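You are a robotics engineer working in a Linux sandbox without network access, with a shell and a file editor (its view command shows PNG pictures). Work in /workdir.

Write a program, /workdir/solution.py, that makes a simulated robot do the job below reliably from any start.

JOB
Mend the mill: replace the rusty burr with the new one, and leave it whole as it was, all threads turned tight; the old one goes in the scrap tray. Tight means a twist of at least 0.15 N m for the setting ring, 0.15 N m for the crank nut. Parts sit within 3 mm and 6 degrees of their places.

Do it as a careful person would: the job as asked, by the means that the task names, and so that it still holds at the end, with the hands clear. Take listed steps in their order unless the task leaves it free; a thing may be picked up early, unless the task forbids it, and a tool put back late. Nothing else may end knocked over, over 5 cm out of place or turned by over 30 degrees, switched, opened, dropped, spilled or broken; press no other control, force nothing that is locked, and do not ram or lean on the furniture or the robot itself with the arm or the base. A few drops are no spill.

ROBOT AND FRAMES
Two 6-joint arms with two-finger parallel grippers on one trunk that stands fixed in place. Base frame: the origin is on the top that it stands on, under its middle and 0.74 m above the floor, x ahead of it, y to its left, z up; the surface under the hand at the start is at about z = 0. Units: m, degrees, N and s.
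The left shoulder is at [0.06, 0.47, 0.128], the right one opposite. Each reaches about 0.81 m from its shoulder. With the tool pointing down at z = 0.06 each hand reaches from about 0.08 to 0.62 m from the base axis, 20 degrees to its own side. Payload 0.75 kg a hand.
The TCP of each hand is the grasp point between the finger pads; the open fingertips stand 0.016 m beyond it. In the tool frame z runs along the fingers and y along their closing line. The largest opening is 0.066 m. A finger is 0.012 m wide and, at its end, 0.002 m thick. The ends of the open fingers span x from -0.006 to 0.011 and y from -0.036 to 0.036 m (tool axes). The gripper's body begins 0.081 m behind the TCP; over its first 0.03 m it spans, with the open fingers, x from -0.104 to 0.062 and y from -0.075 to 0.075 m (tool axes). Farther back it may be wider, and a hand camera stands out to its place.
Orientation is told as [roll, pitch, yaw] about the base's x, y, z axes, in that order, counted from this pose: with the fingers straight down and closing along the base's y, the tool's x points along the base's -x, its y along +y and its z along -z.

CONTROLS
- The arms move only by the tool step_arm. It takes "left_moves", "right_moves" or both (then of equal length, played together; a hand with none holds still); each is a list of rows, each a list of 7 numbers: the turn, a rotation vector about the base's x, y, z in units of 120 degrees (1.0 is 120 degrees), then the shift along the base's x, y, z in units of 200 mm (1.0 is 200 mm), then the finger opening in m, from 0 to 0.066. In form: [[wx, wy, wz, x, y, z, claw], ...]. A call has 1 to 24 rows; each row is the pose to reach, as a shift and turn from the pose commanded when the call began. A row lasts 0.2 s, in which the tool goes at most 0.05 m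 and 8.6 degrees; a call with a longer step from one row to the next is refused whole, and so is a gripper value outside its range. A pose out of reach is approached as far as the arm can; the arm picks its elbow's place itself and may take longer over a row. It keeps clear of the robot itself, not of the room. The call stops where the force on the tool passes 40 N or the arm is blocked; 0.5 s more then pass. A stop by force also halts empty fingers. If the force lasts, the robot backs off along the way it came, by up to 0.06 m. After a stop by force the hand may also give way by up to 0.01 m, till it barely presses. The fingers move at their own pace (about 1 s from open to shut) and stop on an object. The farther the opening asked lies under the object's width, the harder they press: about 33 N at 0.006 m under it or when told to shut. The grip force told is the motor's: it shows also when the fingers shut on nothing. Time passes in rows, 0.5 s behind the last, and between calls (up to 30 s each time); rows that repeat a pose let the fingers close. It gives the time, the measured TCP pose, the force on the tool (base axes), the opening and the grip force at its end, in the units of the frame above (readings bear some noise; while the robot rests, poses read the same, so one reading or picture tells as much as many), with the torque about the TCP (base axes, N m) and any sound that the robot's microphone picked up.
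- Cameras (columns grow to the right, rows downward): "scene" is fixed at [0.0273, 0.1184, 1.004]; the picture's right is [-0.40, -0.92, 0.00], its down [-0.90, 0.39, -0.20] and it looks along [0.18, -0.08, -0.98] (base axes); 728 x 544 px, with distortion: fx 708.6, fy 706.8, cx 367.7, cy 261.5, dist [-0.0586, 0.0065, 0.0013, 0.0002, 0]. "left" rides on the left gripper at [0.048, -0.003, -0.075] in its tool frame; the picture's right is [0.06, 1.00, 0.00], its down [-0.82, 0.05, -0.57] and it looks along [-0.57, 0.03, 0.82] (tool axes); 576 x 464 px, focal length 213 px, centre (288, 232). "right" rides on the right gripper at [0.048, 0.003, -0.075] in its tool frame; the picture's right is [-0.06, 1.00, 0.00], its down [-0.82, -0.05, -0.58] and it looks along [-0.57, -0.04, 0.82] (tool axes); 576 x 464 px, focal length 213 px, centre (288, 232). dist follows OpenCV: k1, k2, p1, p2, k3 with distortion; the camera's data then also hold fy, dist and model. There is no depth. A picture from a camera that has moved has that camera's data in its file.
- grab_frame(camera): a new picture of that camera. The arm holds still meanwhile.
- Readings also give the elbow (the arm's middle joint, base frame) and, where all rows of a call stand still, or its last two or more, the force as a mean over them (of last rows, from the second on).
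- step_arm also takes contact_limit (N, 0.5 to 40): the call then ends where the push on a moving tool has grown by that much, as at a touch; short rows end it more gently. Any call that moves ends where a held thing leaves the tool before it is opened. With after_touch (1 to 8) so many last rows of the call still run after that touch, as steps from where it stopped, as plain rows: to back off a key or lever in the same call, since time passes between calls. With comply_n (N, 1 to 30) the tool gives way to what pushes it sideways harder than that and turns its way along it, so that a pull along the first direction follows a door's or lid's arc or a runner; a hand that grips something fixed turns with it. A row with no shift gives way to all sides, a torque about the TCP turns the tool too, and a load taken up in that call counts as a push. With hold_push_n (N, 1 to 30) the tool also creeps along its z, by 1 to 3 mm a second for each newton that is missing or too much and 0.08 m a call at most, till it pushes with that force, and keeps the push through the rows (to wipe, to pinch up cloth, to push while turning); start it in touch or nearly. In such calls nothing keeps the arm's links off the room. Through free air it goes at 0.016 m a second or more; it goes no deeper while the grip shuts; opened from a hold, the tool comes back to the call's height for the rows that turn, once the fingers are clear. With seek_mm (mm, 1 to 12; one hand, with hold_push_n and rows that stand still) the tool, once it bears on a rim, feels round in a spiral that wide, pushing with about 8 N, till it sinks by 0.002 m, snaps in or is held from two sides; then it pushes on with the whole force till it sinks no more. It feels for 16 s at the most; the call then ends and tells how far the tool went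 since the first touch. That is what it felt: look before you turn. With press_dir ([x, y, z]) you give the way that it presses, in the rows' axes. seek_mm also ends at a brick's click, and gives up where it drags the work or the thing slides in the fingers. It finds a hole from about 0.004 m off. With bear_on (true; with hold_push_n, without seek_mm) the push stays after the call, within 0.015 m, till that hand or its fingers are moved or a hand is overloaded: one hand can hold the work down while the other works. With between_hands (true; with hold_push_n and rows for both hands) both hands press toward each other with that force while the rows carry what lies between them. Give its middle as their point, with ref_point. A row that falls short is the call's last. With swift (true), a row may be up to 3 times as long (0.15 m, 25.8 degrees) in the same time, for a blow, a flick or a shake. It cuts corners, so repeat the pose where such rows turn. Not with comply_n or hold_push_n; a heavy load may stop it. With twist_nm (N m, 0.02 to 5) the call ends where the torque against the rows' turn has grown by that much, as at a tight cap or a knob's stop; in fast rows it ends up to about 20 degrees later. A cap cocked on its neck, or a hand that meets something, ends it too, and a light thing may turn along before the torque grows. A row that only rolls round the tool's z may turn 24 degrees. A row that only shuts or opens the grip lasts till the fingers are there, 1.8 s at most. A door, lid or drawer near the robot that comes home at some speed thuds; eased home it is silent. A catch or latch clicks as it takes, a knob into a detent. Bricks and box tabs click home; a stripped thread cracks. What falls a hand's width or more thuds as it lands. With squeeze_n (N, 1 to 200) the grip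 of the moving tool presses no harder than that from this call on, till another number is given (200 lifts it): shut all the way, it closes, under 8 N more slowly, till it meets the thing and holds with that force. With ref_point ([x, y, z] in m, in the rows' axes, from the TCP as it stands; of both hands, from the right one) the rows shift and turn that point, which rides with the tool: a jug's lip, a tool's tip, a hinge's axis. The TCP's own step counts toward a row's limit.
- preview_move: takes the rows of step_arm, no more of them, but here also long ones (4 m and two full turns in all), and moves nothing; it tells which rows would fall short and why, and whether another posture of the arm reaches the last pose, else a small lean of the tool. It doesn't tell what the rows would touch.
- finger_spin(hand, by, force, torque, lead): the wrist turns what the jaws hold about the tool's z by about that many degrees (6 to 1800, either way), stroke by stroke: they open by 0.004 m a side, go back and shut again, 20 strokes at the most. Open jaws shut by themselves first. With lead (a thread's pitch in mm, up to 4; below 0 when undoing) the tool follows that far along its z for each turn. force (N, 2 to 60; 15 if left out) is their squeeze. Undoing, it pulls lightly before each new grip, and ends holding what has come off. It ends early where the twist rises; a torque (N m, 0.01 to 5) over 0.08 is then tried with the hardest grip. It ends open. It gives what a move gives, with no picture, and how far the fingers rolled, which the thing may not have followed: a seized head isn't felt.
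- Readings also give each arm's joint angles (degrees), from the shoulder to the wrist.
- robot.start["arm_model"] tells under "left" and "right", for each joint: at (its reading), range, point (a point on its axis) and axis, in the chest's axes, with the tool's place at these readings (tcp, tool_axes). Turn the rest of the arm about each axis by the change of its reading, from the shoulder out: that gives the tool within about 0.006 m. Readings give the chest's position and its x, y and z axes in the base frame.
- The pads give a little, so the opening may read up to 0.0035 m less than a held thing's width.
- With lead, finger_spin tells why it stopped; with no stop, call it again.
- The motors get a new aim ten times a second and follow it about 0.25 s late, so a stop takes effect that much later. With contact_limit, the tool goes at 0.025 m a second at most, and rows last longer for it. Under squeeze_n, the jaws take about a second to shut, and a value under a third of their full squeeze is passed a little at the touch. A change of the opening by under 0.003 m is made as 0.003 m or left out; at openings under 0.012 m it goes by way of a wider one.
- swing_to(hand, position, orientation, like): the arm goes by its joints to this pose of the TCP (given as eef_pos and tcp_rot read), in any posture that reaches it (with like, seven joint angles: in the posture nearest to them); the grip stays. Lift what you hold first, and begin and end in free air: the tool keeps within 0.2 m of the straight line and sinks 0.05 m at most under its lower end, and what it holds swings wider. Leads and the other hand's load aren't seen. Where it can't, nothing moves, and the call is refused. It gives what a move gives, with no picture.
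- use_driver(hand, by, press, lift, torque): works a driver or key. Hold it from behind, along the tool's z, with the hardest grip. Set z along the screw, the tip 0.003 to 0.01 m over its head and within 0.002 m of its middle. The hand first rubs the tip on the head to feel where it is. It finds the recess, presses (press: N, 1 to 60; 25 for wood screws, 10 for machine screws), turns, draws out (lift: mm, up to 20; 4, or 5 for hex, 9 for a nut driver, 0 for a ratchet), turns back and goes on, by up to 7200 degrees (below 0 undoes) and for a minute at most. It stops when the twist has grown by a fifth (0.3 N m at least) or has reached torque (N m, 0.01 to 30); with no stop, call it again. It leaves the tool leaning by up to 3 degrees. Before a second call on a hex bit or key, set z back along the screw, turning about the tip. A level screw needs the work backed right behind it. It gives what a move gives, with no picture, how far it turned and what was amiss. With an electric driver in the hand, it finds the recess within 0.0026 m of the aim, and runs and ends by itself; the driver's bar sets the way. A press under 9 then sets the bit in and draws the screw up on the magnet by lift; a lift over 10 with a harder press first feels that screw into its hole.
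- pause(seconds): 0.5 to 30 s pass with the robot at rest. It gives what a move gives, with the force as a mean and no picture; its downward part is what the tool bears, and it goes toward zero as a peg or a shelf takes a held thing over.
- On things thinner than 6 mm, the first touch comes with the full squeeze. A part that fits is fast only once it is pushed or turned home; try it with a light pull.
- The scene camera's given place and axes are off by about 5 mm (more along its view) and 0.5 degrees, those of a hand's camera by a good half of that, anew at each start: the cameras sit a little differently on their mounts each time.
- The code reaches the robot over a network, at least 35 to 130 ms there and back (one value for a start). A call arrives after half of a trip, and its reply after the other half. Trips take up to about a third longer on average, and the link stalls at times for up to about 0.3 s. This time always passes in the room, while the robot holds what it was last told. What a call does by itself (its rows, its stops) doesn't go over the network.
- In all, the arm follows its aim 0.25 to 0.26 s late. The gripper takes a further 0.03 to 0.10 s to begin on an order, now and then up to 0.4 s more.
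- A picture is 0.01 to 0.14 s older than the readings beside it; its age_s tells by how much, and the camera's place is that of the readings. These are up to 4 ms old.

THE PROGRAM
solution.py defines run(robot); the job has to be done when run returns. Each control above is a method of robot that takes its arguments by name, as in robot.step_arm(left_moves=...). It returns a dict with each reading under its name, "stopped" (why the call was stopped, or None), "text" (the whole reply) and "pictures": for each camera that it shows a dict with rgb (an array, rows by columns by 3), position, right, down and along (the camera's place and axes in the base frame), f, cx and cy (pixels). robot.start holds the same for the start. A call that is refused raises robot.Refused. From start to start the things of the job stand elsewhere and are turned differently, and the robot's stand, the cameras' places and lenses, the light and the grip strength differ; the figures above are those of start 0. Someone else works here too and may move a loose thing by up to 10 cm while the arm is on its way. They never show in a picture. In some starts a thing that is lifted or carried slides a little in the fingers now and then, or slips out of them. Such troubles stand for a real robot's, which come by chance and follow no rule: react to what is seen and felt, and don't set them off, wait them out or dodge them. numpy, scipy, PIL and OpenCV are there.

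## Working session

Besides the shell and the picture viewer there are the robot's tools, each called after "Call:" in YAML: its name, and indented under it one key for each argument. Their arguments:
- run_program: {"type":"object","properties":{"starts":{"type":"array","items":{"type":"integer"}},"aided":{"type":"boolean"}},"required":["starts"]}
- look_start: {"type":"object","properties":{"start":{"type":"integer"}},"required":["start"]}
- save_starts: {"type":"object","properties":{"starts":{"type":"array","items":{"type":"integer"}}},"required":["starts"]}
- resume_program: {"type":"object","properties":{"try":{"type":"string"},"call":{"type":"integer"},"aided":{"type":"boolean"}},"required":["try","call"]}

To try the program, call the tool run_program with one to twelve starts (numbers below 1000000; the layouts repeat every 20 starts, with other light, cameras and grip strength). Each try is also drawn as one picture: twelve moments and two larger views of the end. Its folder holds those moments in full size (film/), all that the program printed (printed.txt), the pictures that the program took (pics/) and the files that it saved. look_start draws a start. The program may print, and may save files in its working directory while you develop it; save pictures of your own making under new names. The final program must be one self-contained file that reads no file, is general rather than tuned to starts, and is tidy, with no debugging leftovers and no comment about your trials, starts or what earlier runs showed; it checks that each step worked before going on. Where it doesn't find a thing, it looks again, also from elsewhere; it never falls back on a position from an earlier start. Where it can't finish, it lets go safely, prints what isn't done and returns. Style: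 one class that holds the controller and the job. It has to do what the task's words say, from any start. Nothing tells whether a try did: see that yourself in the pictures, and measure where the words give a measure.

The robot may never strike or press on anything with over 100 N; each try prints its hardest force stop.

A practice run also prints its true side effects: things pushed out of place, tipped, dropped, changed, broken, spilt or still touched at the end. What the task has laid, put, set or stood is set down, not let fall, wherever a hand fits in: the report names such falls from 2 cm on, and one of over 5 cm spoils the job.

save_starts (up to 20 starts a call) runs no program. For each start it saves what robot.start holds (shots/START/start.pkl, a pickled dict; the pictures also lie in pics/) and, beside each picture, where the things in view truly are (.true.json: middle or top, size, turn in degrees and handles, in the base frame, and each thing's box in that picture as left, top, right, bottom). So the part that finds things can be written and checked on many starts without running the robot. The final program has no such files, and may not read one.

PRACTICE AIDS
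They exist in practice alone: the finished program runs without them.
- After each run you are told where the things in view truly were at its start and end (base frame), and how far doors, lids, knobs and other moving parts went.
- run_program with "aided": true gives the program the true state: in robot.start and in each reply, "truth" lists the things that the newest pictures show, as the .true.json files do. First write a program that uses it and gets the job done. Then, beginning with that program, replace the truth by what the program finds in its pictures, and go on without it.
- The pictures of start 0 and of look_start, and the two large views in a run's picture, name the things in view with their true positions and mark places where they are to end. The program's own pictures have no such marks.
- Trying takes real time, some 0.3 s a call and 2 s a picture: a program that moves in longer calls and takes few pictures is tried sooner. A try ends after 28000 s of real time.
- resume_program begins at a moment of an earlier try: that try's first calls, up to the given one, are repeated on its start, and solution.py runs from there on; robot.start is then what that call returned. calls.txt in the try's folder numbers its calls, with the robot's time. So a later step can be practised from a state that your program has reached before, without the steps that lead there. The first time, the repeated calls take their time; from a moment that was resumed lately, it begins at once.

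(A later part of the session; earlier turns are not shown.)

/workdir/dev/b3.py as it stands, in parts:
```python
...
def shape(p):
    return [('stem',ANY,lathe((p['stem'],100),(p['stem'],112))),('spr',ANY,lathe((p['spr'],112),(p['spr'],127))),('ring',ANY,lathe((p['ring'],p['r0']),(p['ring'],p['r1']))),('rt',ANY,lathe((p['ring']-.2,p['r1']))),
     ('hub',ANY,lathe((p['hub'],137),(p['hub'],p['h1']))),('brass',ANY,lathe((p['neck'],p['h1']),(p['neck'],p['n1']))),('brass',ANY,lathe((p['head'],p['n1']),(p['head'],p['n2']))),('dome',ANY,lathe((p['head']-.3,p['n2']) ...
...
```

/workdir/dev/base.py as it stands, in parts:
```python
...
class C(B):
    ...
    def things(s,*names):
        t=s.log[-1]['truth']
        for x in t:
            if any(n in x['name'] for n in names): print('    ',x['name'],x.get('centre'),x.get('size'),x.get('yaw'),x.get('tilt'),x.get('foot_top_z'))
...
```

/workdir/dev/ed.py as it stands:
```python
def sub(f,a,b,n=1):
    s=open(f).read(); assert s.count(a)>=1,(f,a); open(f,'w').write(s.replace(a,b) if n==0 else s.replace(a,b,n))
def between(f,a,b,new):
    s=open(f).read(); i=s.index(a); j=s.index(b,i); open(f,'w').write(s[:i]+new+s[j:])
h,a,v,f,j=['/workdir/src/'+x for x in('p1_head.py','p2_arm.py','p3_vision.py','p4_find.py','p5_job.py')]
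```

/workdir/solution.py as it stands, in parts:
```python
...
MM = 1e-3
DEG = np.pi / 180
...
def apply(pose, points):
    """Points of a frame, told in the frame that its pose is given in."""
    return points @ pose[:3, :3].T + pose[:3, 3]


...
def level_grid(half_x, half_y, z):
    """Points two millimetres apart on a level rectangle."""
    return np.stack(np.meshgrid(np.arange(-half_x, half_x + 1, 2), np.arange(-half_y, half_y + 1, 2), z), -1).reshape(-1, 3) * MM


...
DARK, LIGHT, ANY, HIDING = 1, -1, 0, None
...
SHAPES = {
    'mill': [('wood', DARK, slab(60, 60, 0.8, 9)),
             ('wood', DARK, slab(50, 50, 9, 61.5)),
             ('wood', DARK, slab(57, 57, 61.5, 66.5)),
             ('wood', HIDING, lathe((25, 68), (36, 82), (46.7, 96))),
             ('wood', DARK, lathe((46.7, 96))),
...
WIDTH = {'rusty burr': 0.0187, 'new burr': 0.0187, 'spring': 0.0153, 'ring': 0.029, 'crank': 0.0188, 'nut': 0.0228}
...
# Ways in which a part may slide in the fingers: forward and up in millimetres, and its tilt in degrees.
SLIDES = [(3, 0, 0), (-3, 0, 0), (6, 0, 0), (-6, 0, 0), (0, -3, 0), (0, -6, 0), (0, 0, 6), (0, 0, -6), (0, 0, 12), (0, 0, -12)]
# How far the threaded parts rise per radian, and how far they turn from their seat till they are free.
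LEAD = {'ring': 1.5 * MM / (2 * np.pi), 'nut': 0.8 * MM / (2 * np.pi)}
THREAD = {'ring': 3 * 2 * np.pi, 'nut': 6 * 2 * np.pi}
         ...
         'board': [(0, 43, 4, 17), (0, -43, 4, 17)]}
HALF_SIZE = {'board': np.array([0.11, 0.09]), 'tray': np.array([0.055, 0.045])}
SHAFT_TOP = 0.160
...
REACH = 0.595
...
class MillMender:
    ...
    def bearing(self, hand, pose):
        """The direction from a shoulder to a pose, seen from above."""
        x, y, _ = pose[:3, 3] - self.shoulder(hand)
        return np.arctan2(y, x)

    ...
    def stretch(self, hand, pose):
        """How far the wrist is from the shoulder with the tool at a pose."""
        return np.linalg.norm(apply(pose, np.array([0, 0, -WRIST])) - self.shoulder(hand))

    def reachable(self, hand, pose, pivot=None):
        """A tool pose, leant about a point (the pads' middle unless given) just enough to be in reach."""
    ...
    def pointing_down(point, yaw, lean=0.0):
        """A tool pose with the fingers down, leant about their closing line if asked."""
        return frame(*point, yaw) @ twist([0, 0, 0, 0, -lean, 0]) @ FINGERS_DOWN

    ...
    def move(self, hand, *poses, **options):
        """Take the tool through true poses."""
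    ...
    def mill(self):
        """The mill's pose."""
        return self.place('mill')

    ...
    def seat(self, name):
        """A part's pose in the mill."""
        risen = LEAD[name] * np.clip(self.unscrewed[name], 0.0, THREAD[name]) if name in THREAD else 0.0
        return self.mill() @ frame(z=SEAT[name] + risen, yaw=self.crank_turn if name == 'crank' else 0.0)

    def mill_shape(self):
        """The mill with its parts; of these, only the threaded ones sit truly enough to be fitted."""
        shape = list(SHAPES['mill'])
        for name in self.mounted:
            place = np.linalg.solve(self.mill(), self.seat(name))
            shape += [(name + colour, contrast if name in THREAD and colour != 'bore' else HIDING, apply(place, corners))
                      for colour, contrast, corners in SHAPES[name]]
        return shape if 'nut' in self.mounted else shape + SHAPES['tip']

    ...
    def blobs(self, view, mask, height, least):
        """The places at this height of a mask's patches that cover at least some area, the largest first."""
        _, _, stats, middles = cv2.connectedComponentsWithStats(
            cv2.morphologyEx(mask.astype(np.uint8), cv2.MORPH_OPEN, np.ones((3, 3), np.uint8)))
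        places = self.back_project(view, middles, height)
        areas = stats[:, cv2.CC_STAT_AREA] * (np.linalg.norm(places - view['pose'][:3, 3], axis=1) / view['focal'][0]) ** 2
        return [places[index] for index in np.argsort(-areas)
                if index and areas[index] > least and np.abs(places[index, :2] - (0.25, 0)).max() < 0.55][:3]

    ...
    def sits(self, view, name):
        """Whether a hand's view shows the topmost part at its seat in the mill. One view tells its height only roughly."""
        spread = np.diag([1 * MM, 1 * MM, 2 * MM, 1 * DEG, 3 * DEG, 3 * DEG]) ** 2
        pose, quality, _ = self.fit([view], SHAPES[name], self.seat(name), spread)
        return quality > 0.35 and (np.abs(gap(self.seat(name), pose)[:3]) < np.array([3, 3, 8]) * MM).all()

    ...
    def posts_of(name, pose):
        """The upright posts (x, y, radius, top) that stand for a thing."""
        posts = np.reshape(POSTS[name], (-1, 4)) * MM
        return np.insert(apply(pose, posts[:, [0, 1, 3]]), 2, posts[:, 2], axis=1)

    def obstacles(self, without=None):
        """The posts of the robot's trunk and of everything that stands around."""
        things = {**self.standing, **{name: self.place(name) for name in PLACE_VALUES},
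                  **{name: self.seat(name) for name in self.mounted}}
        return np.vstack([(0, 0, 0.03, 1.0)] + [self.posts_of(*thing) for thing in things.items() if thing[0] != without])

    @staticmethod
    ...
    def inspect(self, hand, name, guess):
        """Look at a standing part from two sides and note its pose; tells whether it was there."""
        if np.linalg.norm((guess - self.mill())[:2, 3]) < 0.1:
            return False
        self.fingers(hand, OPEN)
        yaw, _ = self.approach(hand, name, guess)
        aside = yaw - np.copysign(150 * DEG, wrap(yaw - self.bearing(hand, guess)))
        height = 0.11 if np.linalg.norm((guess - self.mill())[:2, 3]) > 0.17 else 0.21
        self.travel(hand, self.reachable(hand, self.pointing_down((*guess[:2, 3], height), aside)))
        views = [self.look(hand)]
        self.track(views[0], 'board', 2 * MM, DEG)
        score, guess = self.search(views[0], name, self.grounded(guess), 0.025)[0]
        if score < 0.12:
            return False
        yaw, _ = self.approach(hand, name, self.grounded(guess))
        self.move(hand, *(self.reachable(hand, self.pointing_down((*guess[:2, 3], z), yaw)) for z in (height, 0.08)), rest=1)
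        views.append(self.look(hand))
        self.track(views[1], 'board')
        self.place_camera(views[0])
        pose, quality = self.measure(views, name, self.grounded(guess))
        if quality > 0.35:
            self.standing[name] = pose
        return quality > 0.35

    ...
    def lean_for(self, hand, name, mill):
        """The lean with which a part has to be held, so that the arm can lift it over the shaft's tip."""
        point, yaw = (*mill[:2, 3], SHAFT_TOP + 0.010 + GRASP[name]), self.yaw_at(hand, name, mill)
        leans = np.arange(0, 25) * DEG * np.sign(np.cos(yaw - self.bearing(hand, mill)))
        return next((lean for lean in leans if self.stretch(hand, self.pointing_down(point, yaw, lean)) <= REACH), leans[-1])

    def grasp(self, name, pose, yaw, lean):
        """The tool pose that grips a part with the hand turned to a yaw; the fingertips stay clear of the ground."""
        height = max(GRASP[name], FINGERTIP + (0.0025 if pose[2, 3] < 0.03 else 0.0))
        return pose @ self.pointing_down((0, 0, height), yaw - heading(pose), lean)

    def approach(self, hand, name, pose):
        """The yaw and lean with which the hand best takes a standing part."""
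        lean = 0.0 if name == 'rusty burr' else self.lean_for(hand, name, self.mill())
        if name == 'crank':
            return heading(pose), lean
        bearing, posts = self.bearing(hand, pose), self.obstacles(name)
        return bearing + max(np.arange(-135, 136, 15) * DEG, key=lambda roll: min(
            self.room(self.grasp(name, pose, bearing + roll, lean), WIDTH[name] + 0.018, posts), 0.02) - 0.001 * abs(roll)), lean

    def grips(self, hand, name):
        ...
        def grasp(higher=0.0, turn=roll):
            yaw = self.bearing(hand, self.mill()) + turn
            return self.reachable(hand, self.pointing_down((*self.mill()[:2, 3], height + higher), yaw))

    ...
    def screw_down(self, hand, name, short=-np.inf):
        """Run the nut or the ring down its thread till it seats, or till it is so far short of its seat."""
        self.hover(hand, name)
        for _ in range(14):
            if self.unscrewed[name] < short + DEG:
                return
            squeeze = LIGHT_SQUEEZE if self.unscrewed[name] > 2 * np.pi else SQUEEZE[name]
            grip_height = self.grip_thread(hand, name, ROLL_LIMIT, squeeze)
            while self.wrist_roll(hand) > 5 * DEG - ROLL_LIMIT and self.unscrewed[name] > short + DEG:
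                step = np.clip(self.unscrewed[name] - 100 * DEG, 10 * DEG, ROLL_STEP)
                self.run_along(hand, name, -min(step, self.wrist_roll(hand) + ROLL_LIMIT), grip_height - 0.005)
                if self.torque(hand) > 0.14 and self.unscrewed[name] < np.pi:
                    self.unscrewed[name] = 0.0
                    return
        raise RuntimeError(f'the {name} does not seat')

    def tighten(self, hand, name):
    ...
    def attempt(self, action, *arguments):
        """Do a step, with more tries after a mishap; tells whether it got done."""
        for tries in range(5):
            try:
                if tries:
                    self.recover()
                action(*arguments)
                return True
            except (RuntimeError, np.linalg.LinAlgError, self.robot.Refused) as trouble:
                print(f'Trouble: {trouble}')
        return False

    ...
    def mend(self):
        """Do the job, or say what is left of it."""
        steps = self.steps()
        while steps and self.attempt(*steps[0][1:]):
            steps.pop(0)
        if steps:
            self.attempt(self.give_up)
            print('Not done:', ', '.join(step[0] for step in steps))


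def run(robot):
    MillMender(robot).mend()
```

```bash
cd /workdir; python3 - <<'E'
exec(open('/workdir/dev/ed.py').read())
sub(h,"""    return np.stack(np.meshgrid(np.arange(-half_x, half_x + 1, 2), np.arange(-half_y, half_y + 1, 2), z), -1).reshape(-1, 3) * MM
""","""    grid = np.meshgrid(np.arange(-half_x, half_x + 1, 2), np.arange(-half_y, half_y + 1, 2), z)
    return np.stack(grid, -1).reshape(-1, 3) * MM
""")
sub(h,"""SLIDES = [(3, 0, 0), (-3, 0, 0), (6, 0, 0), (-6, 0, 0), (0, -3, 0), (0, -6, 0), (0, 0, 6), (0, 0, -6), (0, 0, 12), (0, 0, -12)]
""","""SLIDES = [(3, 0, 0), (-3, 0, 0), (6, 0, 0), (-6, 0, 0), (0, -3, 0), (0, -6, 0),
          (0, 0, 6), (0, 0, -6), (0, 0, 12), (0, 0, -12)]
""")
sub(f,"""            shape += [(name + colour, contrast if name in THREAD and colour != 'bore' else HIDING, apply(place, corners))
                      for colour, contrast, corners in SHAPES[name]]
""","""            for colour, contrast, corners in SHAPES[name]:
                fitted = name in THREAD and colour != 'bore'
                shape.append((name + colour, contrast if fitted else HIDING, apply(place, corners)))
""")
sub(f,"""        areas = stats[:, cv2.CC_STAT_AREA] * (np.linalg.norm(places - view['pose'][:3, 3], axis=1) / view['focal'][0]) ** 2
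""","""        pixel_sizes = np.linalg.norm(places - view['pose'][:3, 3], axis=1) / view['focal'][0]
        areas = stats[:, cv2.CC_STAT_AREA] * pixel_sizes ** 2
""")
sub(f,"""Whether a hand's view shows the topmost part at its seat in the mill. One view tells its height only roughly.""",
      """Whether a hand's view shows the topmost part at its seat. One view tells its height only roughly.""")
sub(j,"""        return np.vstack([(0, 0, 0.03, 1.0)] + [self.posts_of(*thing) for thing in things.items() if thing[0] != without])
""","""        things.pop(without, None)
        return np.vstack([TRUNK] + [self.posts_of(name, pose) for name, pose in things.items()])
""")
sub(h,"""HALF_SIZE = {""","""TRUNK = (0.0, 0.0, 0.03, 1.0)
HALF_SIZE = {""")
sub(j,"""        self.move(hand, *(self.reachable(hand, self.pointing_down((*guess[:2, 3], z), yaw)) for z in (height, 0.08)), rest=1)
""","""        way = [self.reachable(hand, self.pointing_down((*guess[:2, 3], z), yaw)) for z in (height, 0.08)]
        self.move(hand, *way, rest=1)
""")
sub(j,"""        leans = np.arange(0, 25) * DEG * np.sign(np.cos(yaw - self.bearing(hand, mill)))
        return next((lean for lean in leans if self.stretch(hand, self.pointing_down(point, yaw, lean)) <= REACH), leans[-1])
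""","""        for lean in np.arange(0, 25) * DEG * np.sign(np.cos(yaw - self.bearing(hand, mill))):
            if self.stretch(hand, self.pointing_down(point, yaw, lean)) <= REACH:
                break
        return lean
""")
sub(j,"""        return bearing + max(np.arange(-135, 136, 15) * DEG, key=lambda roll: min(
            self.room(self.grasp(name, pose, bearing + roll, lean), WIDTH[name] + 0.018, posts), 0.02) - 0.001 * abs(roll)), lean
""","""        rolls = np.arange(-135, 136, 15) * DEG
        room = [self.room(self.grasp(name, pose, bearing + roll, lean), WIDTH[name] + 0.018, posts) for roll in rolls]
        return bearing + rolls[np.argmax(np.minimum(room, 0.02) - 0.001 * np.abs(rolls))], lean
""")
sub(j,"""                self.unscrewed[name] = 0.0
                return
        raise RuntimeError(f'the {name} does not get tight')""","""                self.unscrewed[name] = 0.0
                print(f'The {name} is tight, at a twist of {max(felt):.2f} N m as felt.')
                return
        raise RuntimeError(f'the {name} does not get tight')""")
sub(j,"except (RuntimeError, np.linalg.LinAlgError, self.robot.Refused) as trouble:","except (RuntimeError, ValueError, LookupError, cv2.error, self.robot.Refused) as trouble:")
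sub(j,"""            print('Not done:', ', '.join(step[0] for step in steps))
""","""            print('Not done:', ', '.join(step[0] for step in steps))
        else:
            print('The mill is mended.')
""")
sub(j,"""def run(robot):
""","""def run(robot):
    \"\"\"Mend the mill.\"\"\"
""")
E
python3 dev/final.py; grep -n -i -E 'truth|debug|note\(|start[ 0-9]|trial|open\(' solution.py | head -20
```

```text
uncalled __init__
no doc __init__
no doc grasp
no doc misses
1491 lines
323:            start = self.chain(hand, self.command[hand])[0]
354:        return [start @ twist(six * share) for share in np.linspace(0, 1, 2 + int(np.linalg.norm(six[:3]) / 0.01))[1:]]
403:        start = self.tool(hand)
410:        start = self.tool(hand)
516:        six = np.zeros(6) if start is None else gap(guess, start)
564:        for start in (frame(x, y) @ guess @ frame(yaw=turn) for x in middles for y in middles for turn in turns):
697:        return max((self.fit([view], shape, guess, spread, (2, 1.5), start) for start in starts),
965:            start = self.scan(views[-1], SHAPES[name], guess @ stance, 0.012)[0][1]
1213:        """Put the held part over the shaft's tip and down to its seat, or to the start of its thread."""
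```

Call:
run_program:
  starts: [200,201,202,203,204,205,206,207,208,209,210,211]

```text
start 200: the program ran to its end; ended at 1196 s after 994 calls; force stops 0; side effects: none; picture: runs/047_start200/film.png
truly, at the start (base frame, m): spice mill box middle [0.21, 0.0, 0.08], turned 63.0 degrees; new burr middle [0.321, -0.212, 0.029], turned 34.0 degrees; mill crank middle [0.23, 0.037, 0.157], turned 63.0 degrees; setting ring middle [0.21, 0.0, 0.132], turned 63.0 degrees; crank nut middle [0.21, 0.0, 0.161], turned 63.0 degrees; rusty burr middle [0.21, 0.0, 0.091], turned 63.0 degrees; scrap tray top [0.291, 0.189, 0.004], turned 97.0 degrees; scrap tray middle [0.291, 0.189, 0.012], turned 97.0 degrees; mill parts board middle [0.308, -0.257, 0.009], turned 90.0 degrees
truly, at the end (base frame, m): spice mill box middle [0.211, 0.0, 0.08], turned 62.0 degrees; new burr middle [0.211, 0.0, 0.091], turned 59.0 degrees; mill crank middle [0.23, 0.038, 0.157], turned 63.0 degrees; setting ring middle [0.211, 0.0, 0.132], turned 104.0 degrees; crank nut middle [0.211, 0.0, 0.161], turned -22.0 degrees; rusty burr middle [0.289, 0.188, 0.025], turned 84.0 degrees; scrap tray top [0.291, 0.189, 0.004], turned 97.0 degrees; water bottle middle [0.25, -0.76, 0.167], turned -90.0 degrees; mill parts board middle [0.308, -0.257, 0.009], turned 90.0 degrees; scrap tray middle [0.291, 0.189, 0.012], turned 97.0 degrees
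The ring is tight, at a twist of 0.47 N m as felt.
The nut is tight, at a twist of 0.38 N m as felt.
The mill is mended.

start 201: the program ran to its end; ended at 1209 s after 1009 calls; force stops 0; side effects: none; picture: runs/047_start201/film.png
truly, at the start (base frame, m): spice mill box middle [0.265, -0.03, 0.08], turned 73.0 degrees; new burr middle [0.318, -0.282, 0.029], turned 8.0 degrees; mill spring middle [0.265, -0.03, 0.12], turned 73.0 degrees; mill crank middle [0.278, 0.011, 0.157], turned 73.0 degrees; setting ring middle [0.265, -0.03, 0.132], turned 73.0 degrees; crank nut middle [0.265, -0.03, 0.161], turned 73.0 degrees; rusty burr middle [0.265, -0.03, 0.091], turned 73.0 degrees; scrap tray top [0.288, 0.174, 0.004], turned 70.0 degrees; scrap tray middle [0.288, 0.174, 0.012], turned 70.0 degrees; mill parts board middle [0.32, -0.264, 0.009], turned 123.0 degrees
truly, at the end (base frame, m): spice mill box middle [0.266, -0.029, 0.08], turned 73.0 degrees; new burr middle [0.266, -0.029, 0.091], turned 37.0 degrees; mill crank middle [0.279, 0.011, 0.157], turned 72.0 degrees; setting ring middle [0.266, -0.029, 0.132], turned 143.0 degrees; crank nut middle [0.266, -0.029, 0.161], turned -4.0 degrees; rusty burr middle [0.289, 0.17, 0.025], turned 85.0 degrees; scrap tray top [0.288, 0.174, 0.004], turned 70.0 degrees; water bottle middle [0.3, -0.76, 0.167], turned -90.0 degrees; mill parts board middle [0.321, -0.265, 0.009], turned 124.0 degrees; scrap tray middle [0.288, 0.174, 0.012], turned 70.0 degrees
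The ring is tight, at a twist of 0.37 N m as felt.
The nut is tight, at a twist of 0.36 N m as felt.
The mill is mended.

start 202: the program ran to its end; ended at 1287 s after 1089 calls; force stops 0; side effects: none; picture: runs/047_start202/film.png
truly, at the start (base frame, m): spice mill box middle [0.34, 0.001, 0.08], turned 111.0 degrees; new burr middle [0.268, -0.258, 0.029], turned 140.0 degrees; mill crank middle [0.326, 0.041, 0.157], turned 111.0 degrees; setting ring middle [0.34, 0.001, 0.132], turned 111.0 degrees; crank nut middle [0.34, 0.001, 0.161], turned 111.0 degrees; rusty burr middle [0.34, 0.001, 0.091], turned 111.0 degrees; scrap tray top [0.314, 0.158, 0.004], turned 89.0 degrees; scrap tray middle [0.314, 0.158, 0.012], turned 89.0 degrees; mill parts board middle [0.294, -0.275, 0.009], turned 84.0 degrees
truly, at the end (base frame, m): spice mill box middle [0.341, 0.002, 0.08], turned 111.0 degrees; new burr middle [0.341, 0.002, 0.091], turned 152.0 degrees; mill crank middle [0.326, 0.041, 0.157], turned 110.0 degrees; setting ring middle [0.341, 0.002, 0.132], turned 162.0 degrees; crank nut middle [0.341, 0.002, 0.161], turned 9.0 degrees; rusty burr middle [0.313, 0.157, 0.025], turned 117.0 degrees; scrap tray top [0.314, 0.158, 0.004], turned 89.0 degrees; water bottle middle [0.25, -0.76, 0.167], turned -90.0 degrees; mill parts board middle [0.294, -0.271, 0.009], turned 83.0 degrees; scrap tray middle [0.314, 0.158, 0.012], turned 89.0 degrees
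The ring is tight, at a twist of 0.39 N m as felt.
The nut is tight, at a twist of 0.33 N m as felt.
The mill is mended.

start 203: the program ran to its end; ended at 1295 s after 1027 calls; force stops 0; side effects: none; picture: runs/047_start203/film.png
truly, at the start (base frame, m): spice mill box middle [0.224, -0.005, 0.08], turned 118.0 degrees; new burr middle [0.115, -0.154, 0.021], turned -96.0 degrees; mill crank middle [0.204, 0.032, 0.157], turned 118.0 degrees; setting ring middle [0.224, -0.005, 0.132], turned 118.0 degrees; crank nut middle [0.224, -0.005, 0.161], turned 118.0 degrees; rusty burr middle [0.224, -0.005, 0.091], turned 118.0 degrees; scrap tray top [0.151, 0.165, 0.004], turned 95.0 degrees; mill parts board middle [0.262, -0.241, 0.009], turned 88.0 degrees; scrap tray middle [0.151, 0.165, 0.012], turned 95.0 degrees
truly, at the end (base frame, m): spice mill box middle [0.224, -0.004, 0.08], turned 118.0 degrees; new burr middle [0.225, -0.004, 0.091], turned -99.0 degrees; mill crank middle [0.205, 0.033, 0.157], turned 118.0 degrees; setting ring middle [0.224, -0.004, 0.132], turned 170.0 degrees; crank nut middle [0.224, -0.004, 0.161], turned 36.0 degrees; rusty burr middle [0.152, 0.162, 0.025], turned 119.0 degrees; scrap tray top [0.151, 0.165, 0.004], turned 95.0 degrees; mill parts board middle [0.261, -0.238, 0.009], turned 87.0 degrees; water bottle middle [0.15, -0.76, 0.167], turned -90.0 degrees; scrap tray middle [0.151, 0.165, 0.012], turned 95.0 degrees
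The ring is tight, at a twist of 0.46 N m as felt.
The nut is tight, at a twist of 0.34 N m as felt.
The mill is mended.

start 204: the program ran to its end; ended at 1249 s after 967 calls; force stops 0; side effects: none; picture: runs/047_start204/film.png
truly, at the start (base frame, m): spice mill box middle [0.341, -0.011, 0.08], turned 88.0 degrees; new burr middle [0.334, -0.295, 0.029], turned 15.0 degrees; mill crank middle [0.343, 0.031, 0.157], turned 88.0 degrees; setting ring middle [0.341, -0.011, 0.132], turned 88.0 degrees; crank nut middle [0.341, -0.011, 0.161], turned 88.0 degrees; rusty burr middle [0.341, -0.011, 0.091], turned 88.0 degrees; scrap tray top [0.272, 0.171, 0.004], turned 114.0 degrees; scrap tray middle [0.272, 0.171, 0.012], turned 114.0 degrees; mill parts board middle [0.294, -0.296, 0.009], turned 55.0 degrees
truly, at the end (base frame, m): spice mill box middle [0.341, -0.01, 0.08], turned 87.0 degrees; new burr middle [0.341, -0.01, 0.091], turned 40.0 degrees; mill crank middle [0.344, 0.032, 0.157], turned 86.0 degrees; setting ring middle [0.341, -0.01, 0.132], turned 124.0 degrees; crank nut middle [0.341, -0.01, 0.161], turned 0.0 degrees; rusty burr middle [0.274, 0.167, 0.025], turned 92.0 degrees; scrap tray top [0.272, 0.171, 0.004], turned 114.0 degrees; mill parts board middle [0.295, -0.296, 0.009], turned 55.0 degrees; water bottle middle [0.25, -0.76, 0.167], turned -90.0 degrees; scrap tray middle [0.272, 0.171, 0.012], turned 114.0 degrees
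The ring is tight, at a twist of 0.36 N m as felt.
The nut is tight, at a twist of 0.35 N m as felt.
The mill is mended.

start 205: the program ran to its end; ended at 1266 s after 1050 calls; force stops 0; side effects: none; picture: runs/047_start205/film.png
truly, at the start (base frame, m): spice mill box middle [0.252, 0.02, 0.08], turned 71.0 degrees; new burr middle [0.307, -0.28, 0.029], turned -79.0 degrees; mill spring middle [0.252, 0.02, 0.12], turned 71.0 degrees; mill crank middle [0.266, 0.06, 0.157], turned 71.0 degrees; setting ring middle [0.252, 0.02, 0.132], turned 71.0 degrees; crank nut middle [0.252, 0.02, 0.161], turned 71.0 degrees; rusty burr middle [0.252, 0.02, 0.091], turned 71.0 degrees; scrap tray top [0.321, 0.179, 0.004], turned 80.0 degrees; scrap tray middle [0.321, 0.179, 0.012], turned 80.0 degrees; mill parts board middle [0.306, -0.312, 0.009], turned 114.0 degrees
truly, at the end (base frame, m): spice mill box middle [0.252, 0.021, 0.08], turned 71.0 degrees; new burr middle [0.253, 0.021, 0.091], turned -47.0 degrees; mill crank middle [0.265, 0.061, 0.157], turned 72.0 degrees; setting ring middle [0.252, 0.021, 0.132], turned 137.0 degrees; crank nut middle [0.252, 0.021, 0.161], turned -5.0 degrees; rusty burr middle [0.322, 0.176, 0.025], turned 87.0 degrees; scrap tray top [0.321, 0.179, 0.004], turned 80.0 degrees; mill parts board middle [0.306, -0.312, 0.009], turned 114.0 degrees; water bottle middle [0.25, -0.76, 0.167], turned -90.0 degrees; scrap tray middle [0.321, 0.179, 0.012], turned 80.0 degrees
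Trouble: the right arm stopped: stopped in row 8 (right hand): the held thing left the tool; the commanded pose is now the measured one
The ring is tight, at a twist of 0.41 N m as felt.
The nut is tight, at a twist of 0.32 N m as felt.
The mill is mended.

start 206: the program ran to its end; ended at 1301 s after 1030 calls; force stops 0; side effects: none; picture: runs/047_start206/film.png
truly, at the start (base frame, m): spice mill box middle [0.236, -0.053, 0.08], turned 51.0 degrees; new burr middle [0.201, -0.255, 0.029], turned 107.0 degrees; mill crank middle [0.263, -0.021, 0.157], turned 51.0 degrees; setting ring middle [0.236, -0.053, 0.132], turned 51.0 degrees; crank nut middle [0.236, -0.053, 0.161], turned 51.0 degrees; rusty burr middle [0.236, -0.053, 0.091], turned 51.0 degrees; scrap tray top [0.293, 0.122, 0.004], turned 78.0 degrees; scrap tray middle [0.293, 0.122, 0.012], turned 78.0 degrees; mill parts board middle [0.245, -0.297, 0.009], turned 83.0 degrees
truly, at the end (base frame, m): spice mill box middle [0.237, -0.052, 0.08], turned 50.0 degrees; new burr middle [0.237, -0.052, 0.091], turned 114.0 degrees; mill crank middle [0.265, -0.021, 0.157], turned 48.0 degrees; setting ring middle [0.237, -0.052, 0.132], turned 80.0 degrees; crank nut middle [0.237, -0.052, 0.161], turned -33.0 degrees; rusty burr middle [0.294, 0.118, 0.025], turned 66.0 degrees; scrap tray top [0.293, 0.122, 0.004], turned 78.0 degrees; mill parts board middle [0.245, -0.297, 0.009], turned 83.0 degrees; scrap tray middle [0.293, 0.122, 0.012], turned 78.0 degrees
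The ring is tight, at a twist of 0.37 N m as felt.
The nut is tight, at a twist of 0.39 N m as felt.
The mill is mended.

start 207: the program ran to its end; ended at 1220 s after 1005 calls; force stops 0; side effects: none; picture: runs/047_start207/film.png
truly, at the start (base frame, m): spice mill box middle [0.162, -0.028, 0.08], turned 132.0 degrees; new burr middle [0.194, -0.272, 0.029], turned 29.0 degrees; mill crank middle [0.134, 0.003, 0.157], turned 132.0 degrees; setting ring middle [0.162, -0.028, 0.132], turned 132.0 degrees; crank nut middle [0.162, -0.028, 0.161], turned 132.0 degrees; rusty burr middle [0.162, -0.028, 0.091], turned 132.0 degrees; scrap tray top [0.335, 0.171, 0.004], turned 68.0 degrees; scrap tray middle [0.335, 0.171, 0.012], turned 68.0 degrees; mill parts board middle [0.279, -0.265, 0.009], turned 88.0 degrees
truly, at the end (base frame, m): spice mill box middle [0.162, -0.027, 0.08], turned 132.0 degrees; new burr middle [0.163, -0.026, 0.091], turned 50.0 degrees; mill crank middle [0.134, 0.004, 0.157], turned 132.0 degrees; setting ring middle [0.162, -0.027, 0.132], turned -174.0 degrees; crank nut middle [0.162, -0.027, 0.161], turned 81.0 degrees; rusty burr middle [0.335, 0.169, 0.025], turned 165.0 degrees; scrap tray top [0.335, 0.171, 0.004], turned 68.0 degrees; water bottle middle [0.25, -0.76, 0.167], turned -90.0 degrees; mill parts board middle [0.279, -0.264, 0.009], turned 88.0 degrees; scrap tray middle [0.335, 0.171, 0.012], turned 68.0 degrees
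The ring is tight, at a twist of 0.40 N m as felt.
The nut is tight, at a twist of 0.34 N m as felt.
The mill is mended.

start 208: the program ran to its end; ended at 1264 s after 1058 calls; force stops 0; side effects: none; picture: runs/047_start208/film.png
truly, at the start (base frame, m): spice mill box middle [0.22, -0.029, 0.08], turned 88.0 degrees; new burr middle [0.205, -0.213, 0.029], turned -116.0 degrees; mill spring middle [0.22, -0.029, 0.12], turned 88.0 degrees; mill crank middle [0.221, 0.013, 0.157], turned 88.0 degrees; setting ring middle [0.22, -0.029, 0.132], turned 88.0 degrees; crank nut middle [0.22, -0.029, 0.161], turned 88.0 degrees; rusty burr middle [0.22, -0.029, 0.091], turned 88.0 degrees; scrap tray top [0.314, 0.157, 0.004], turned 96.0 degrees; scrap tray middle [0.314, 0.157, 0.012], turned 96.0 degrees; mill parts board middle [0.284, -0.235, 0.009], turned 104.0 degrees
truly, at the end (base frame, m): spice mill box middle [0.215, -0.016, 0.08], turned 79.0 degrees; new burr middle [0.215, -0.016, 0.091], turned -114.0 degrees; mill crank middle [0.222, 0.026, 0.157], turned 80.0 degrees; setting ring middle [0.215, -0.016, 0.132], turned 125.0 degrees; crank nut middle [0.215, -0.016, 0.161], turned -22.0 degrees; rusty burr middle [0.314, 0.153, 0.025], turned 113.0 degrees; scrap tray top [0.314, 0.157, 0.004], turned 96.0 degrees; water bottle middle [0.25, -0.76, 0.167], turned -90.0 degrees; mill parts board middle [0.285, -0.236, 0.009], turned 104.0 degrees; scrap tray middle [0.314, 0.157, 0.012], turned 96.0 degrees
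Trouble: the right arm stopped: stopped in row 4 (right hand): the held thing left the tool; the commanded pose is now the measured one
Trouble: the right arm stopped: stopped in row 3 (right hand): the held thing left the tool; the commanded pose is now the measured one
The ring is tight, at a twist of 0.44 N m as felt.
The nut is tight, at a twist of 0.33 N m as felt.
The mill is mended.

start 209: the program ran to its end; ended at 1273 s after 1000 calls; force stops 0; side effects: none; picture: runs/047_start209/film.png
truly, at the start (base frame, m): spice mill box middle [0.213, 0.007, 0.08], turned 36.0 degrees; new burr middle [0.373, -0.187, 0.029], turned 19.0 degrees; mill spring middle [0.213, 0.007, 0.12], turned 36.0 degrees; mill crank middle [0.247, 0.032, 0.157], turned 36.0 degrees; setting ring middle [0.213, 0.007, 0.132], turned 36.0 degrees; crank nut middle [0.213, 0.007, 0.161], turned 36.0 degrees; rusty burr middle [0.213, 0.007, 0.091], turned 36.0 degrees; scrap tray top [0.314, 0.174, 0.004], turned 90.0 degrees; scrap tray middle [0.314, 0.174, 0.012], turned 90.0 degrees; mill parts board middle [0.366, -0.244, 0.009], turned 87.0 degrees
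truly, at the end (base frame, m): spice mill box middle [0.213, 0.008, 0.08], turned 36.0 degrees; new burr middle [0.213, 0.008, 0.091], turned 50.0 degrees; mill crank middle [0.246, 0.033, 0.157], turned 37.0 degrees; setting ring middle [0.213, 0.008, 0.132], turned 58.0 degrees; crank nut middle [0.213, 0.008, 0.161], turned -59.0 degrees; rusty burr middle [0.314, 0.17, 0.025], turned 56.0 degrees; scrap tray top [0.314, 0.174, 0.004], turned 90.0 degrees; water bottle middle [0.25, -0.76, 0.167], turned -90.0 degrees; mill parts board middle [0.367, -0.244, 0.009], turned 87.0 degrees; scrap tray middle [0.314, 0.174, 0.012], turned 90.0 degrees
The ring is tight, at a twist of 0.44 N m as felt.
The nut is tight, at a twist of 0.32 N m as felt.
The mill is mended.

start 210: the program ran to its end; ended at 1350 s after 1066 calls; force stops 0; side effects: none; picture: runs/047_start210/film.png
truly, at the start (base frame, m): spice mill box middle [0.373, -0.006, 0.08], turned 110.0 degrees; new burr middle [0.322, -0.179, 0.029], turned -177.0 degrees; mill crank middle [0.359, 0.033, 0.157], turned 110.0 degrees; setting ring middle [0.373, -0.006, 0.132], turned 110.0 degrees; crank nut middle [0.373, -0.006, 0.161], turned 110.0 degrees; rusty burr middle [0.373, -0.006, 0.091], turned 110.0 degrees; scrap tray top [0.346, 0.182, 0.004], turned 126.0 degrees; scrap tray middle [0.346, 0.182, 0.012], turned 126.0 degrees; mill parts board middle [0.366, -0.291, 0.009], turned 77.0 degrees
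truly, at the end (base frame, m): spice mill box middle [0.374, -0.006, 0.08], turned 111.0 degrees; new burr middle [0.374, -0.006, 0.091], turned -170.0 degrees; mill crank middle [0.358, 0.034, 0.153], turned 111.0 degrees; setting ring middle [0.374, -0.006, 0.132], turned 157.0 degrees; crank nut middle [0.404, 0.087, 0.012], turned 90.0 degrees; rusty burr middle [0.348, 0.179, 0.025], turned 122.0 degrees; scrap tray top [0.346, 0.182, 0.004], turned 126.0 degrees; mill parts board middle [0.367, -0.29, 0.009], turned 77.0 degrees; water bottle middle [0.35, -0.76, 0.167], turned -90.0 degrees; scrap tray middle [0.346, 0.182, 0.012], turned 126.0 degrees
Trouble: the ring is not between the fingers
The ring is tight, at a twist of 0.46 N m as felt.
Trouble: the right arm stopped: stopped in row 5 (right hand): the held thing left the tool; the commanded pose is now the measured one
Trouble: the nut does not sit in the mill
Trouble: the nut is not to be seen
Trouble: the nut is not to be seen
Trouble: the nut is not to be seen
Not done: put on the nut, screw the nut tight, leave the crank straight

start 211: the program ran to its end; ended at 1385 s after 1042 calls; force stops 0; side effects: none; picture: runs/047_start211/film.png
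truly, at the start (base frame, m): spice mill box middle [0.284, -0.022, 0.08], turned 115.0 degrees; new burr middle [0.31, -0.183, 0.029], turned -23.0 degrees; mill spring middle [0.284, -0.022, 0.12], turned 115.0 degrees; mill crank middle [0.266, 0.016, 0.157], turned 115.0 degrees; setting ring middle [0.284, -0.022, 0.132], turned 115.0 degrees; crank nut middle [0.284, -0.022, 0.161], turned 115.0 degrees; rusty burr middle [0.284, -0.022, 0.091], turned 115.0 degrees; scrap tray top [0.249, 0.191, 0.004], turned 118.0 degrees; scrap tray middle [0.249, 0.191, 0.012], turned 118.0 degrees; mill parts board middle [0.275, -0.276, 0.009], turned 89.0 degrees
truly, at the end (base frame, m): spice mill box middle [0.285, -0.021, 0.08], turned 116.0 degrees; new burr middle [0.285, -0.021, 0.091], turned -10.0 degrees; mill crank middle [0.268, 0.017, 0.157], turned 114.0 degrees; setting ring middle [0.285, -0.021, 0.132], turned 179.0 degrees; crank nut middle [0.285, -0.021, 0.161], turned 27.0 degrees; rusty burr middle [0.249, 0.188, 0.025], turned 125.0 degrees; scrap tray top [0.249, 0.191, 0.004], turned 118.0 degrees; water bottle middle [0.25, -0.76, 0.167], turned -90.0 degrees; mill parts board middle [0.275, -0.271, 0.009], turned 88.0 degrees; scrap tray middle [0.249, 0.191, 0.012], turned 118.0 degrees
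The ring is tight, at a twist of 0.37 N m as felt.
The nut is tight, at a twist of 0.35 N m as felt.
The mill is mended.
```

```bash
cd /workdir; ls runs/047_start210 runs/047_start210/film; ls runs/047_start210/pics | tail -30; cat runs/047_start210/printed.txt; tail -75 runs/047_start210/calls.txt | cut -c1-200
```

```text
runs/047_start210:
calls.txt
film
film.png
pics
printed.txt
solution.py

runs/047_start210/film:
00_0s.png
01_76s.png
02_123s.png
03_242s.png
04_464s.png
05_630s.png
06_821s.png
07_965s.png
08_1200s.png
09_1261s.png
10_1303s.png
11_1350s.png
883_right.json
883_right.png
887_right.json
887_right.png
911_right.json
911_right.png
917_right.json
917_right.png
919_right.json
919_right.png
931_right.json
931_right.png
937_scene.json
937_scene.png
942_right.json
942_right.png
946_scene.json
946_scene.png
950_scene.json
950_scene.png
955_right.json
955_right.png
957_right.json
957_right.png
973_right.json
973_right.png
977_right.json
977_right.png
996_right.json
996_right.png
Trouble: the ring is not between the fingers
The ring is tight, at a twist of 0.46 N m as felt.
Trouble: the right arm stopped: stopped in row 5 (right hand): the held thing left the tool; the commanded pose is now the measured one
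Trouble: the nut does not sit in the mill
Trouble: the nut is not to be seen
Trouble: the nut is not to be seen
Trouble: the nut is not to be seen
Not done: put on the nut, screw the nut tight, leave the crank straight
992 1259.0 s swing_to
993 1259.9 s swing_to
994 1260.7 s swing_to
995 1260.8 s grab_frame
996 1261.9 s swing_to
997 1264.1 s step_arm
998 1264.2 s grab_frame
999 1265.3 s swing_to
1000 1266.2 s swing_to
1001 1268.2 s step_arm
1002 1268.4 s grab_frame
1003 1269.5 s swing_to
1004 1271.5 s step_arm
1005 1271.6 s grab_frame
1006 1274.0 s swing_to
1007 1274.8 s swing_to
1008 1277.1 s step_arm
1009 1277.2 s grab_frame
1010 1279.1 s swing_to
1011 1279.9 s step_arm
1012 1280.7 s swing_to
1013 1284.2 s step_arm
1014 1284.3 s grab_frame
1015 1285.2 s swing_to
1016 1288.8 s step_arm
1017 1289.0 s grab_frame
1018 1290.1 s swing_to
1019 1292.1 s step_arm
1020 1292.2 s grab_frame
1021 1294.8 s swing_to
1022 1295.7 s step_arm
1023 1296.5 s swing_to
1024 1298.6 s swing_to
1025 1298.9 s grab_frame
1026 1301.5 s swing_to
1027 1302.3 s swing_to
1028 1303.2 s swing_to
1029 1303.3 s grab_frame
1030 1306.4 s swing_to
1031 1307.2 s swing_to
1032 1308.1 s swing_to
1033 1308.2 s grab_frame
1034 1309.3 s swing_to
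1035 1311.5 s step_arm
1036 1311.6 s grab_frame
1037 1312.7 s swing_to
1038 1313.5 s swing_to
1039 1315.5 s step_arm
1040 1315.7 s grab_frame
1041 1316.8 s swing_to
1042 1318.8 s step_arm
1043 1318.9 s grab_frame
1044 1321.3 s swing_to
1045 1322.1 s swing_to
1046 1324.4 s step_arm
1047 1324.5 s grab_frame
1048 1326.4 s swing_to
1049 1327.2 s step_arm
1050 1328.1 s swing_to
1051 1331.3 s step_arm
1052 1331.5 s grab_frame
1053 1332.4 s swing_to
1054 1336.1 s step_arm
1055 1336.2 s grab_frame
1056 1337.4 s swing_to
1057 1339.4 s step_arm
1058 1339.5 s grab_frame
1059 1341.9 s swing_to
1060 1342.9 s step_arm
1061 1343.8 s swing_to
1062 1345.9 s swing_to
1063 1346.1 s grab_frame
1064 1348.7 s swing_to
1065 1349.5 s swing_to
1066 1350.4 s swing_to
```

View /workdir/runs/047_start210/film.png

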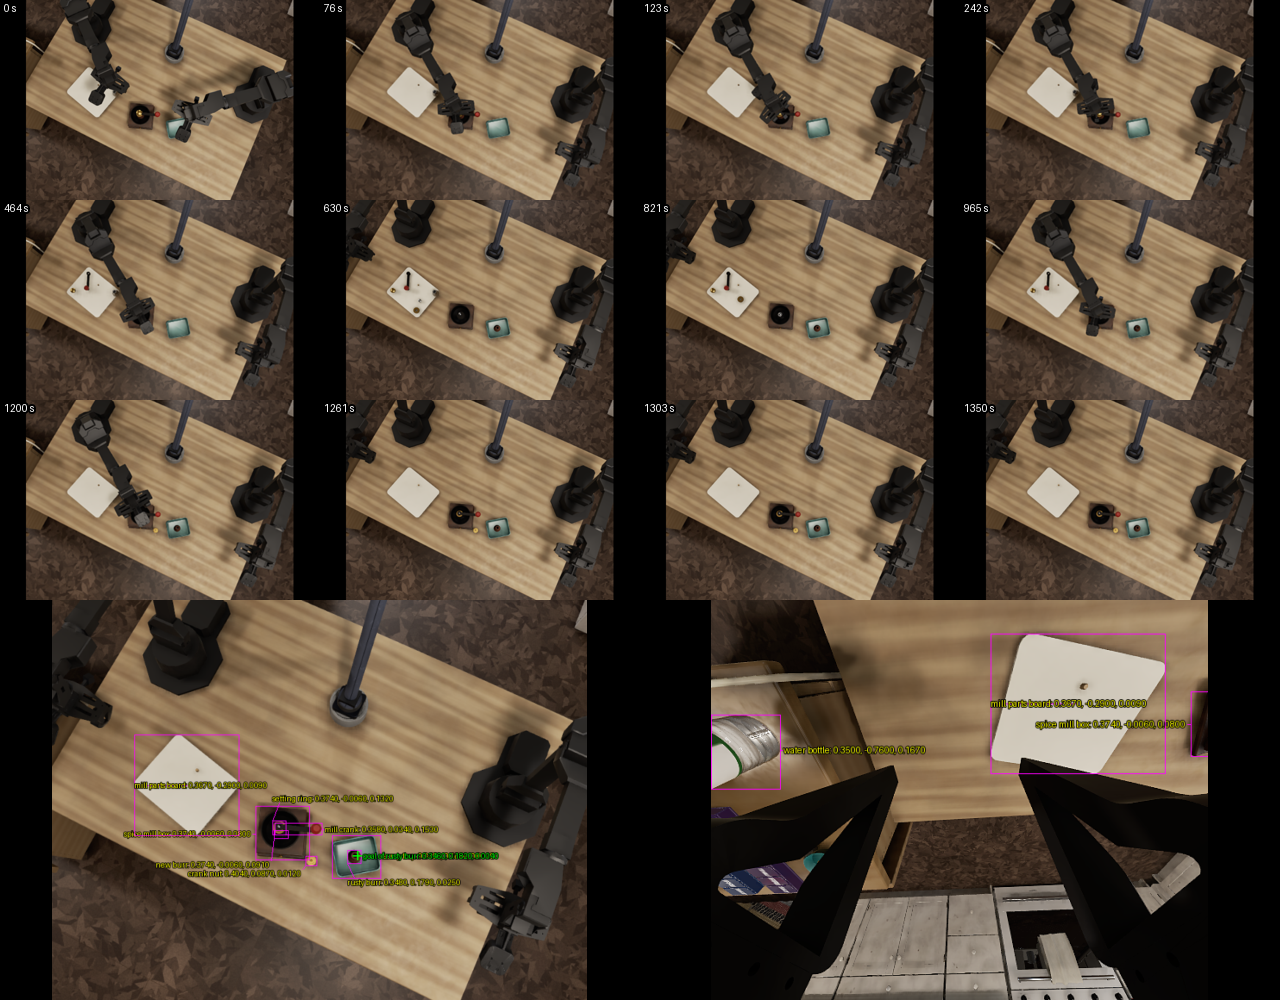

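```bash
cd /workdir; awk '$1>=900 && $1<=995' runs/047_start210/calls.txt | tr '\n' ';' | cut -c1-3000; echo; ls runs/047_start210/pics/*.png | sed 's/.*\///' | sort -n | tail -60 | tr '\n' ' '
```

```text
900 1153.2 s step_arm;901 1153.3 s grab_frame;902 1155.0 s step_arm;903 1156.1 s step_arm;904 1157.1 s step_arm;905 1158.2 s step_arm;906 1160.0 s step_arm;907 1161.1 s step_arm;908 1162.1 s step_arm;909 1163.2 s step_arm;910 1164.2 s step_arm;911 1165.2 s step_arm;912 1166.3 s step_arm;913 1167.3 s step_arm;914 1168.3 s step_arm;915 1170.0 s step_arm;916 1171.8 s step_arm;917 1171.9 s grab_frame;918 1174.1 s step_arm;919 1175.0 s swing_to;920 1178.6 s step_arm;921 1178.7 s grab_frame;922 1179.8 s step_arm;923 1180.9 s step_arm;924 1181.9 s step_arm;925 1182.9 s step_arm;926 1184.0 s step_arm;927 1185.0 s step_arm;928 1186.0 s step_arm;929 1187.1 s step_arm;930 1188.0 s step_arm;931 1188.9 s step_arm;932 1189.7 s step_arm;933 1190.5 s step_arm;934 1191.7 s step_arm;935 1192.9 s step_arm;936 1194.1 s step_arm;937 1195.1 s step_arm;938 1195.9 s swing_to;939 1197.3 s step_arm;940 1197.4 s grab_frame;941 1198.4 s step_arm;942 1199.5 s step_arm;943 1200.3 s swing_to;944 1202.8 s step_arm;945 1202.9 s grab_frame;946 1204.0 s step_arm;947 1205.0 s step_arm;948 1205.9 s swing_to;949 1209.6 s step_arm;950 1209.8 s grab_frame;951 1211.2 s step_arm;952 1212.0 s swing_to;953 1214.2 s swing_to;954 1214.3 s grab_frame;955 1216.6 s swing_to;956 1217.4 s swing_to;957 1218.2 s swing_to;958 1218.3 s grab_frame;959 1220.7 s swing_to;960 1221.5 s swing_to;961 1222.3 s swing_to;962 1222.5 s grab_frame;963 1223.5 s swing_to;964 1225.7 s step_arm;965 1225.9 s grab_frame;966 1226.8 s swing_to;967 1227.7 s swing_to;968 1229.7 s step_arm;969 1229.8 s grab_frame;970 1230.8 s swing_to;971 1232.9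 s step_arm;972 1233.0 s grab_frame;973 1235.4 s swing_to;974 1236.2 s swing_to;975 1238.4 s step_arm;976 1238.6 s grab_frame;977 1240.4 s swing_to;978 1241.2 s swing_to;979 1244.9 s step_arm;980 1245.0 s grab_frame;981 1246.1 s swing_to;982 1248.1 s step_arm;983 1248.2 s grab_frame;984 1250.5 s swing_to;985 1251.4 s swing_to;986 1252.4 s swing_to;987 1252.5 s grab_frame;988 1254.8 s swing_to;989 1255.7 s swing_to;990 1256.5 s swing_to;991 1256.6 s grab_frame;992 1259.0 s swing_to;993 1259.9 s swing_to;994 1260.7 s swing_to;995 1260.8 s grab_frame;

706_right.png 708_right.png 718_right.png 722_right.png 747_right.png 752_right.png 758_right.png 782_right.png 801_right.png 824_right.png 851_right.png 869_right.png 871_right.png 883_right.png 887_right.png 911_right.png 917_right.png 919_right.png 931_right.png 937_scene.png 942_right.png 946_scene.png 950_scene.png 955_right.png 957_right.png 973_right.png 977_right.png 996_right.png 1002_right.png 1007_right.png 1011_scene.png 1015_scene.png 1019_scene.png 1022_right.png 1026_right.png 1029_right.png 1033_left.png 1037_left.png 1040_left.png 1044_scene.png 1048_scene.png 1052_scene.png 1055_right.png 1059_right.png 1062_right.png 1066_left.png 1071_right.png 1074_left.png 1077_left.png 1082_scene.png 1086_scene.png 1090_scene.png 1093_right.png 1097_right.png 1100_right.png 1104_left.png 1109_right.png 1112_left.png 1115_left.png 1120_scene.png 
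```

```bash
cd /workdir; awk '$1>=845 && $1<=900' runs/047_start210/calls.txt | tr '\n' ';' | cut -c1-3000; python3 - <<'E'
import cv2, numpy as np
d='/workdir/runs/047_start210/pics/'
names=['911_right','917_right','919_right','931_right','942_right','957_right','973_right','977_right','996_right']
ims=[]
for n in names:
    im=cv2.imread(d+n+'.png')[:464,:576]; im=cv2.resize(im[60:400,80:500],(504,408)); cv2.putText(im,n,(5,20),0,.7,(0,255,255),2); ims.append(im)
cv2.imwrite('/workdir/dev/v1.png',np.vstack([np.hstack(ims[i:i+3]) for i in (0,3,6)]))
E
```

```text
845 1071.5 s step_arm;846 1072.3 s step_arm;847 1073.2 s step_arm;848 1074.0 s step_arm;849 1075.0 s step_arm;850 1076.1 s step_arm;851 1077.3 s step_arm;852 1078.3 s step_arm;853 1079.2 s swing_to;854 1080.9 s step_arm;855 1081.0 s grab_frame;856 1082.0 s step_arm;857 1083.5 s step_arm;858 1084.3 s swing_to;859 1089.9 s step_arm;860 1093.1 s step_arm;861 1093.3 s grab_frame;862 1098.7 s step_arm;863 1098.8 s grab_frame;864 1100.4 s step_arm;865 1101.4 s step_arm;866 1102.4 s step_arm;867 1104.5 s step_arm;868 1105.5 s step_arm;869 1106.5 s step_arm;870 1107.6 s step_arm;871 1108.6 s step_arm;872 1109.7 s step_arm;873 1111.1 s step_arm;874 1112.8 s step_arm;875 1112.9 s grab_frame;876 1115.1 s step_arm;877 1116.2 s step_arm;878 1117.6 s step_arm;879 1118.4 s swing_to;880 1119.6 s swing_to;881 1119.7 s grab_frame;882 1122.7 s swing_to;883 1124.1 s step_arm;884 1125.0 s swing_to;885 1129.4 s step_arm;886 1129.5 s grab_frame;887 1130.5 s swing_to;888 1132.6 s step_arm;889 1135.3 s swing_to;890 1135.5 s grab_frame;891 1138.3 s swing_to;892 1139.2 s swing_to;893 1140.0 s swing_to;894 1140.1 s grab_frame;895 1141.3 s swing_to;896 1142.1 s step_arm;897 1143.0 s swing_to;898 1147.6 s step_arm;899 1147.7 s grab_frame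;900 1153.2 s step_arm;
```

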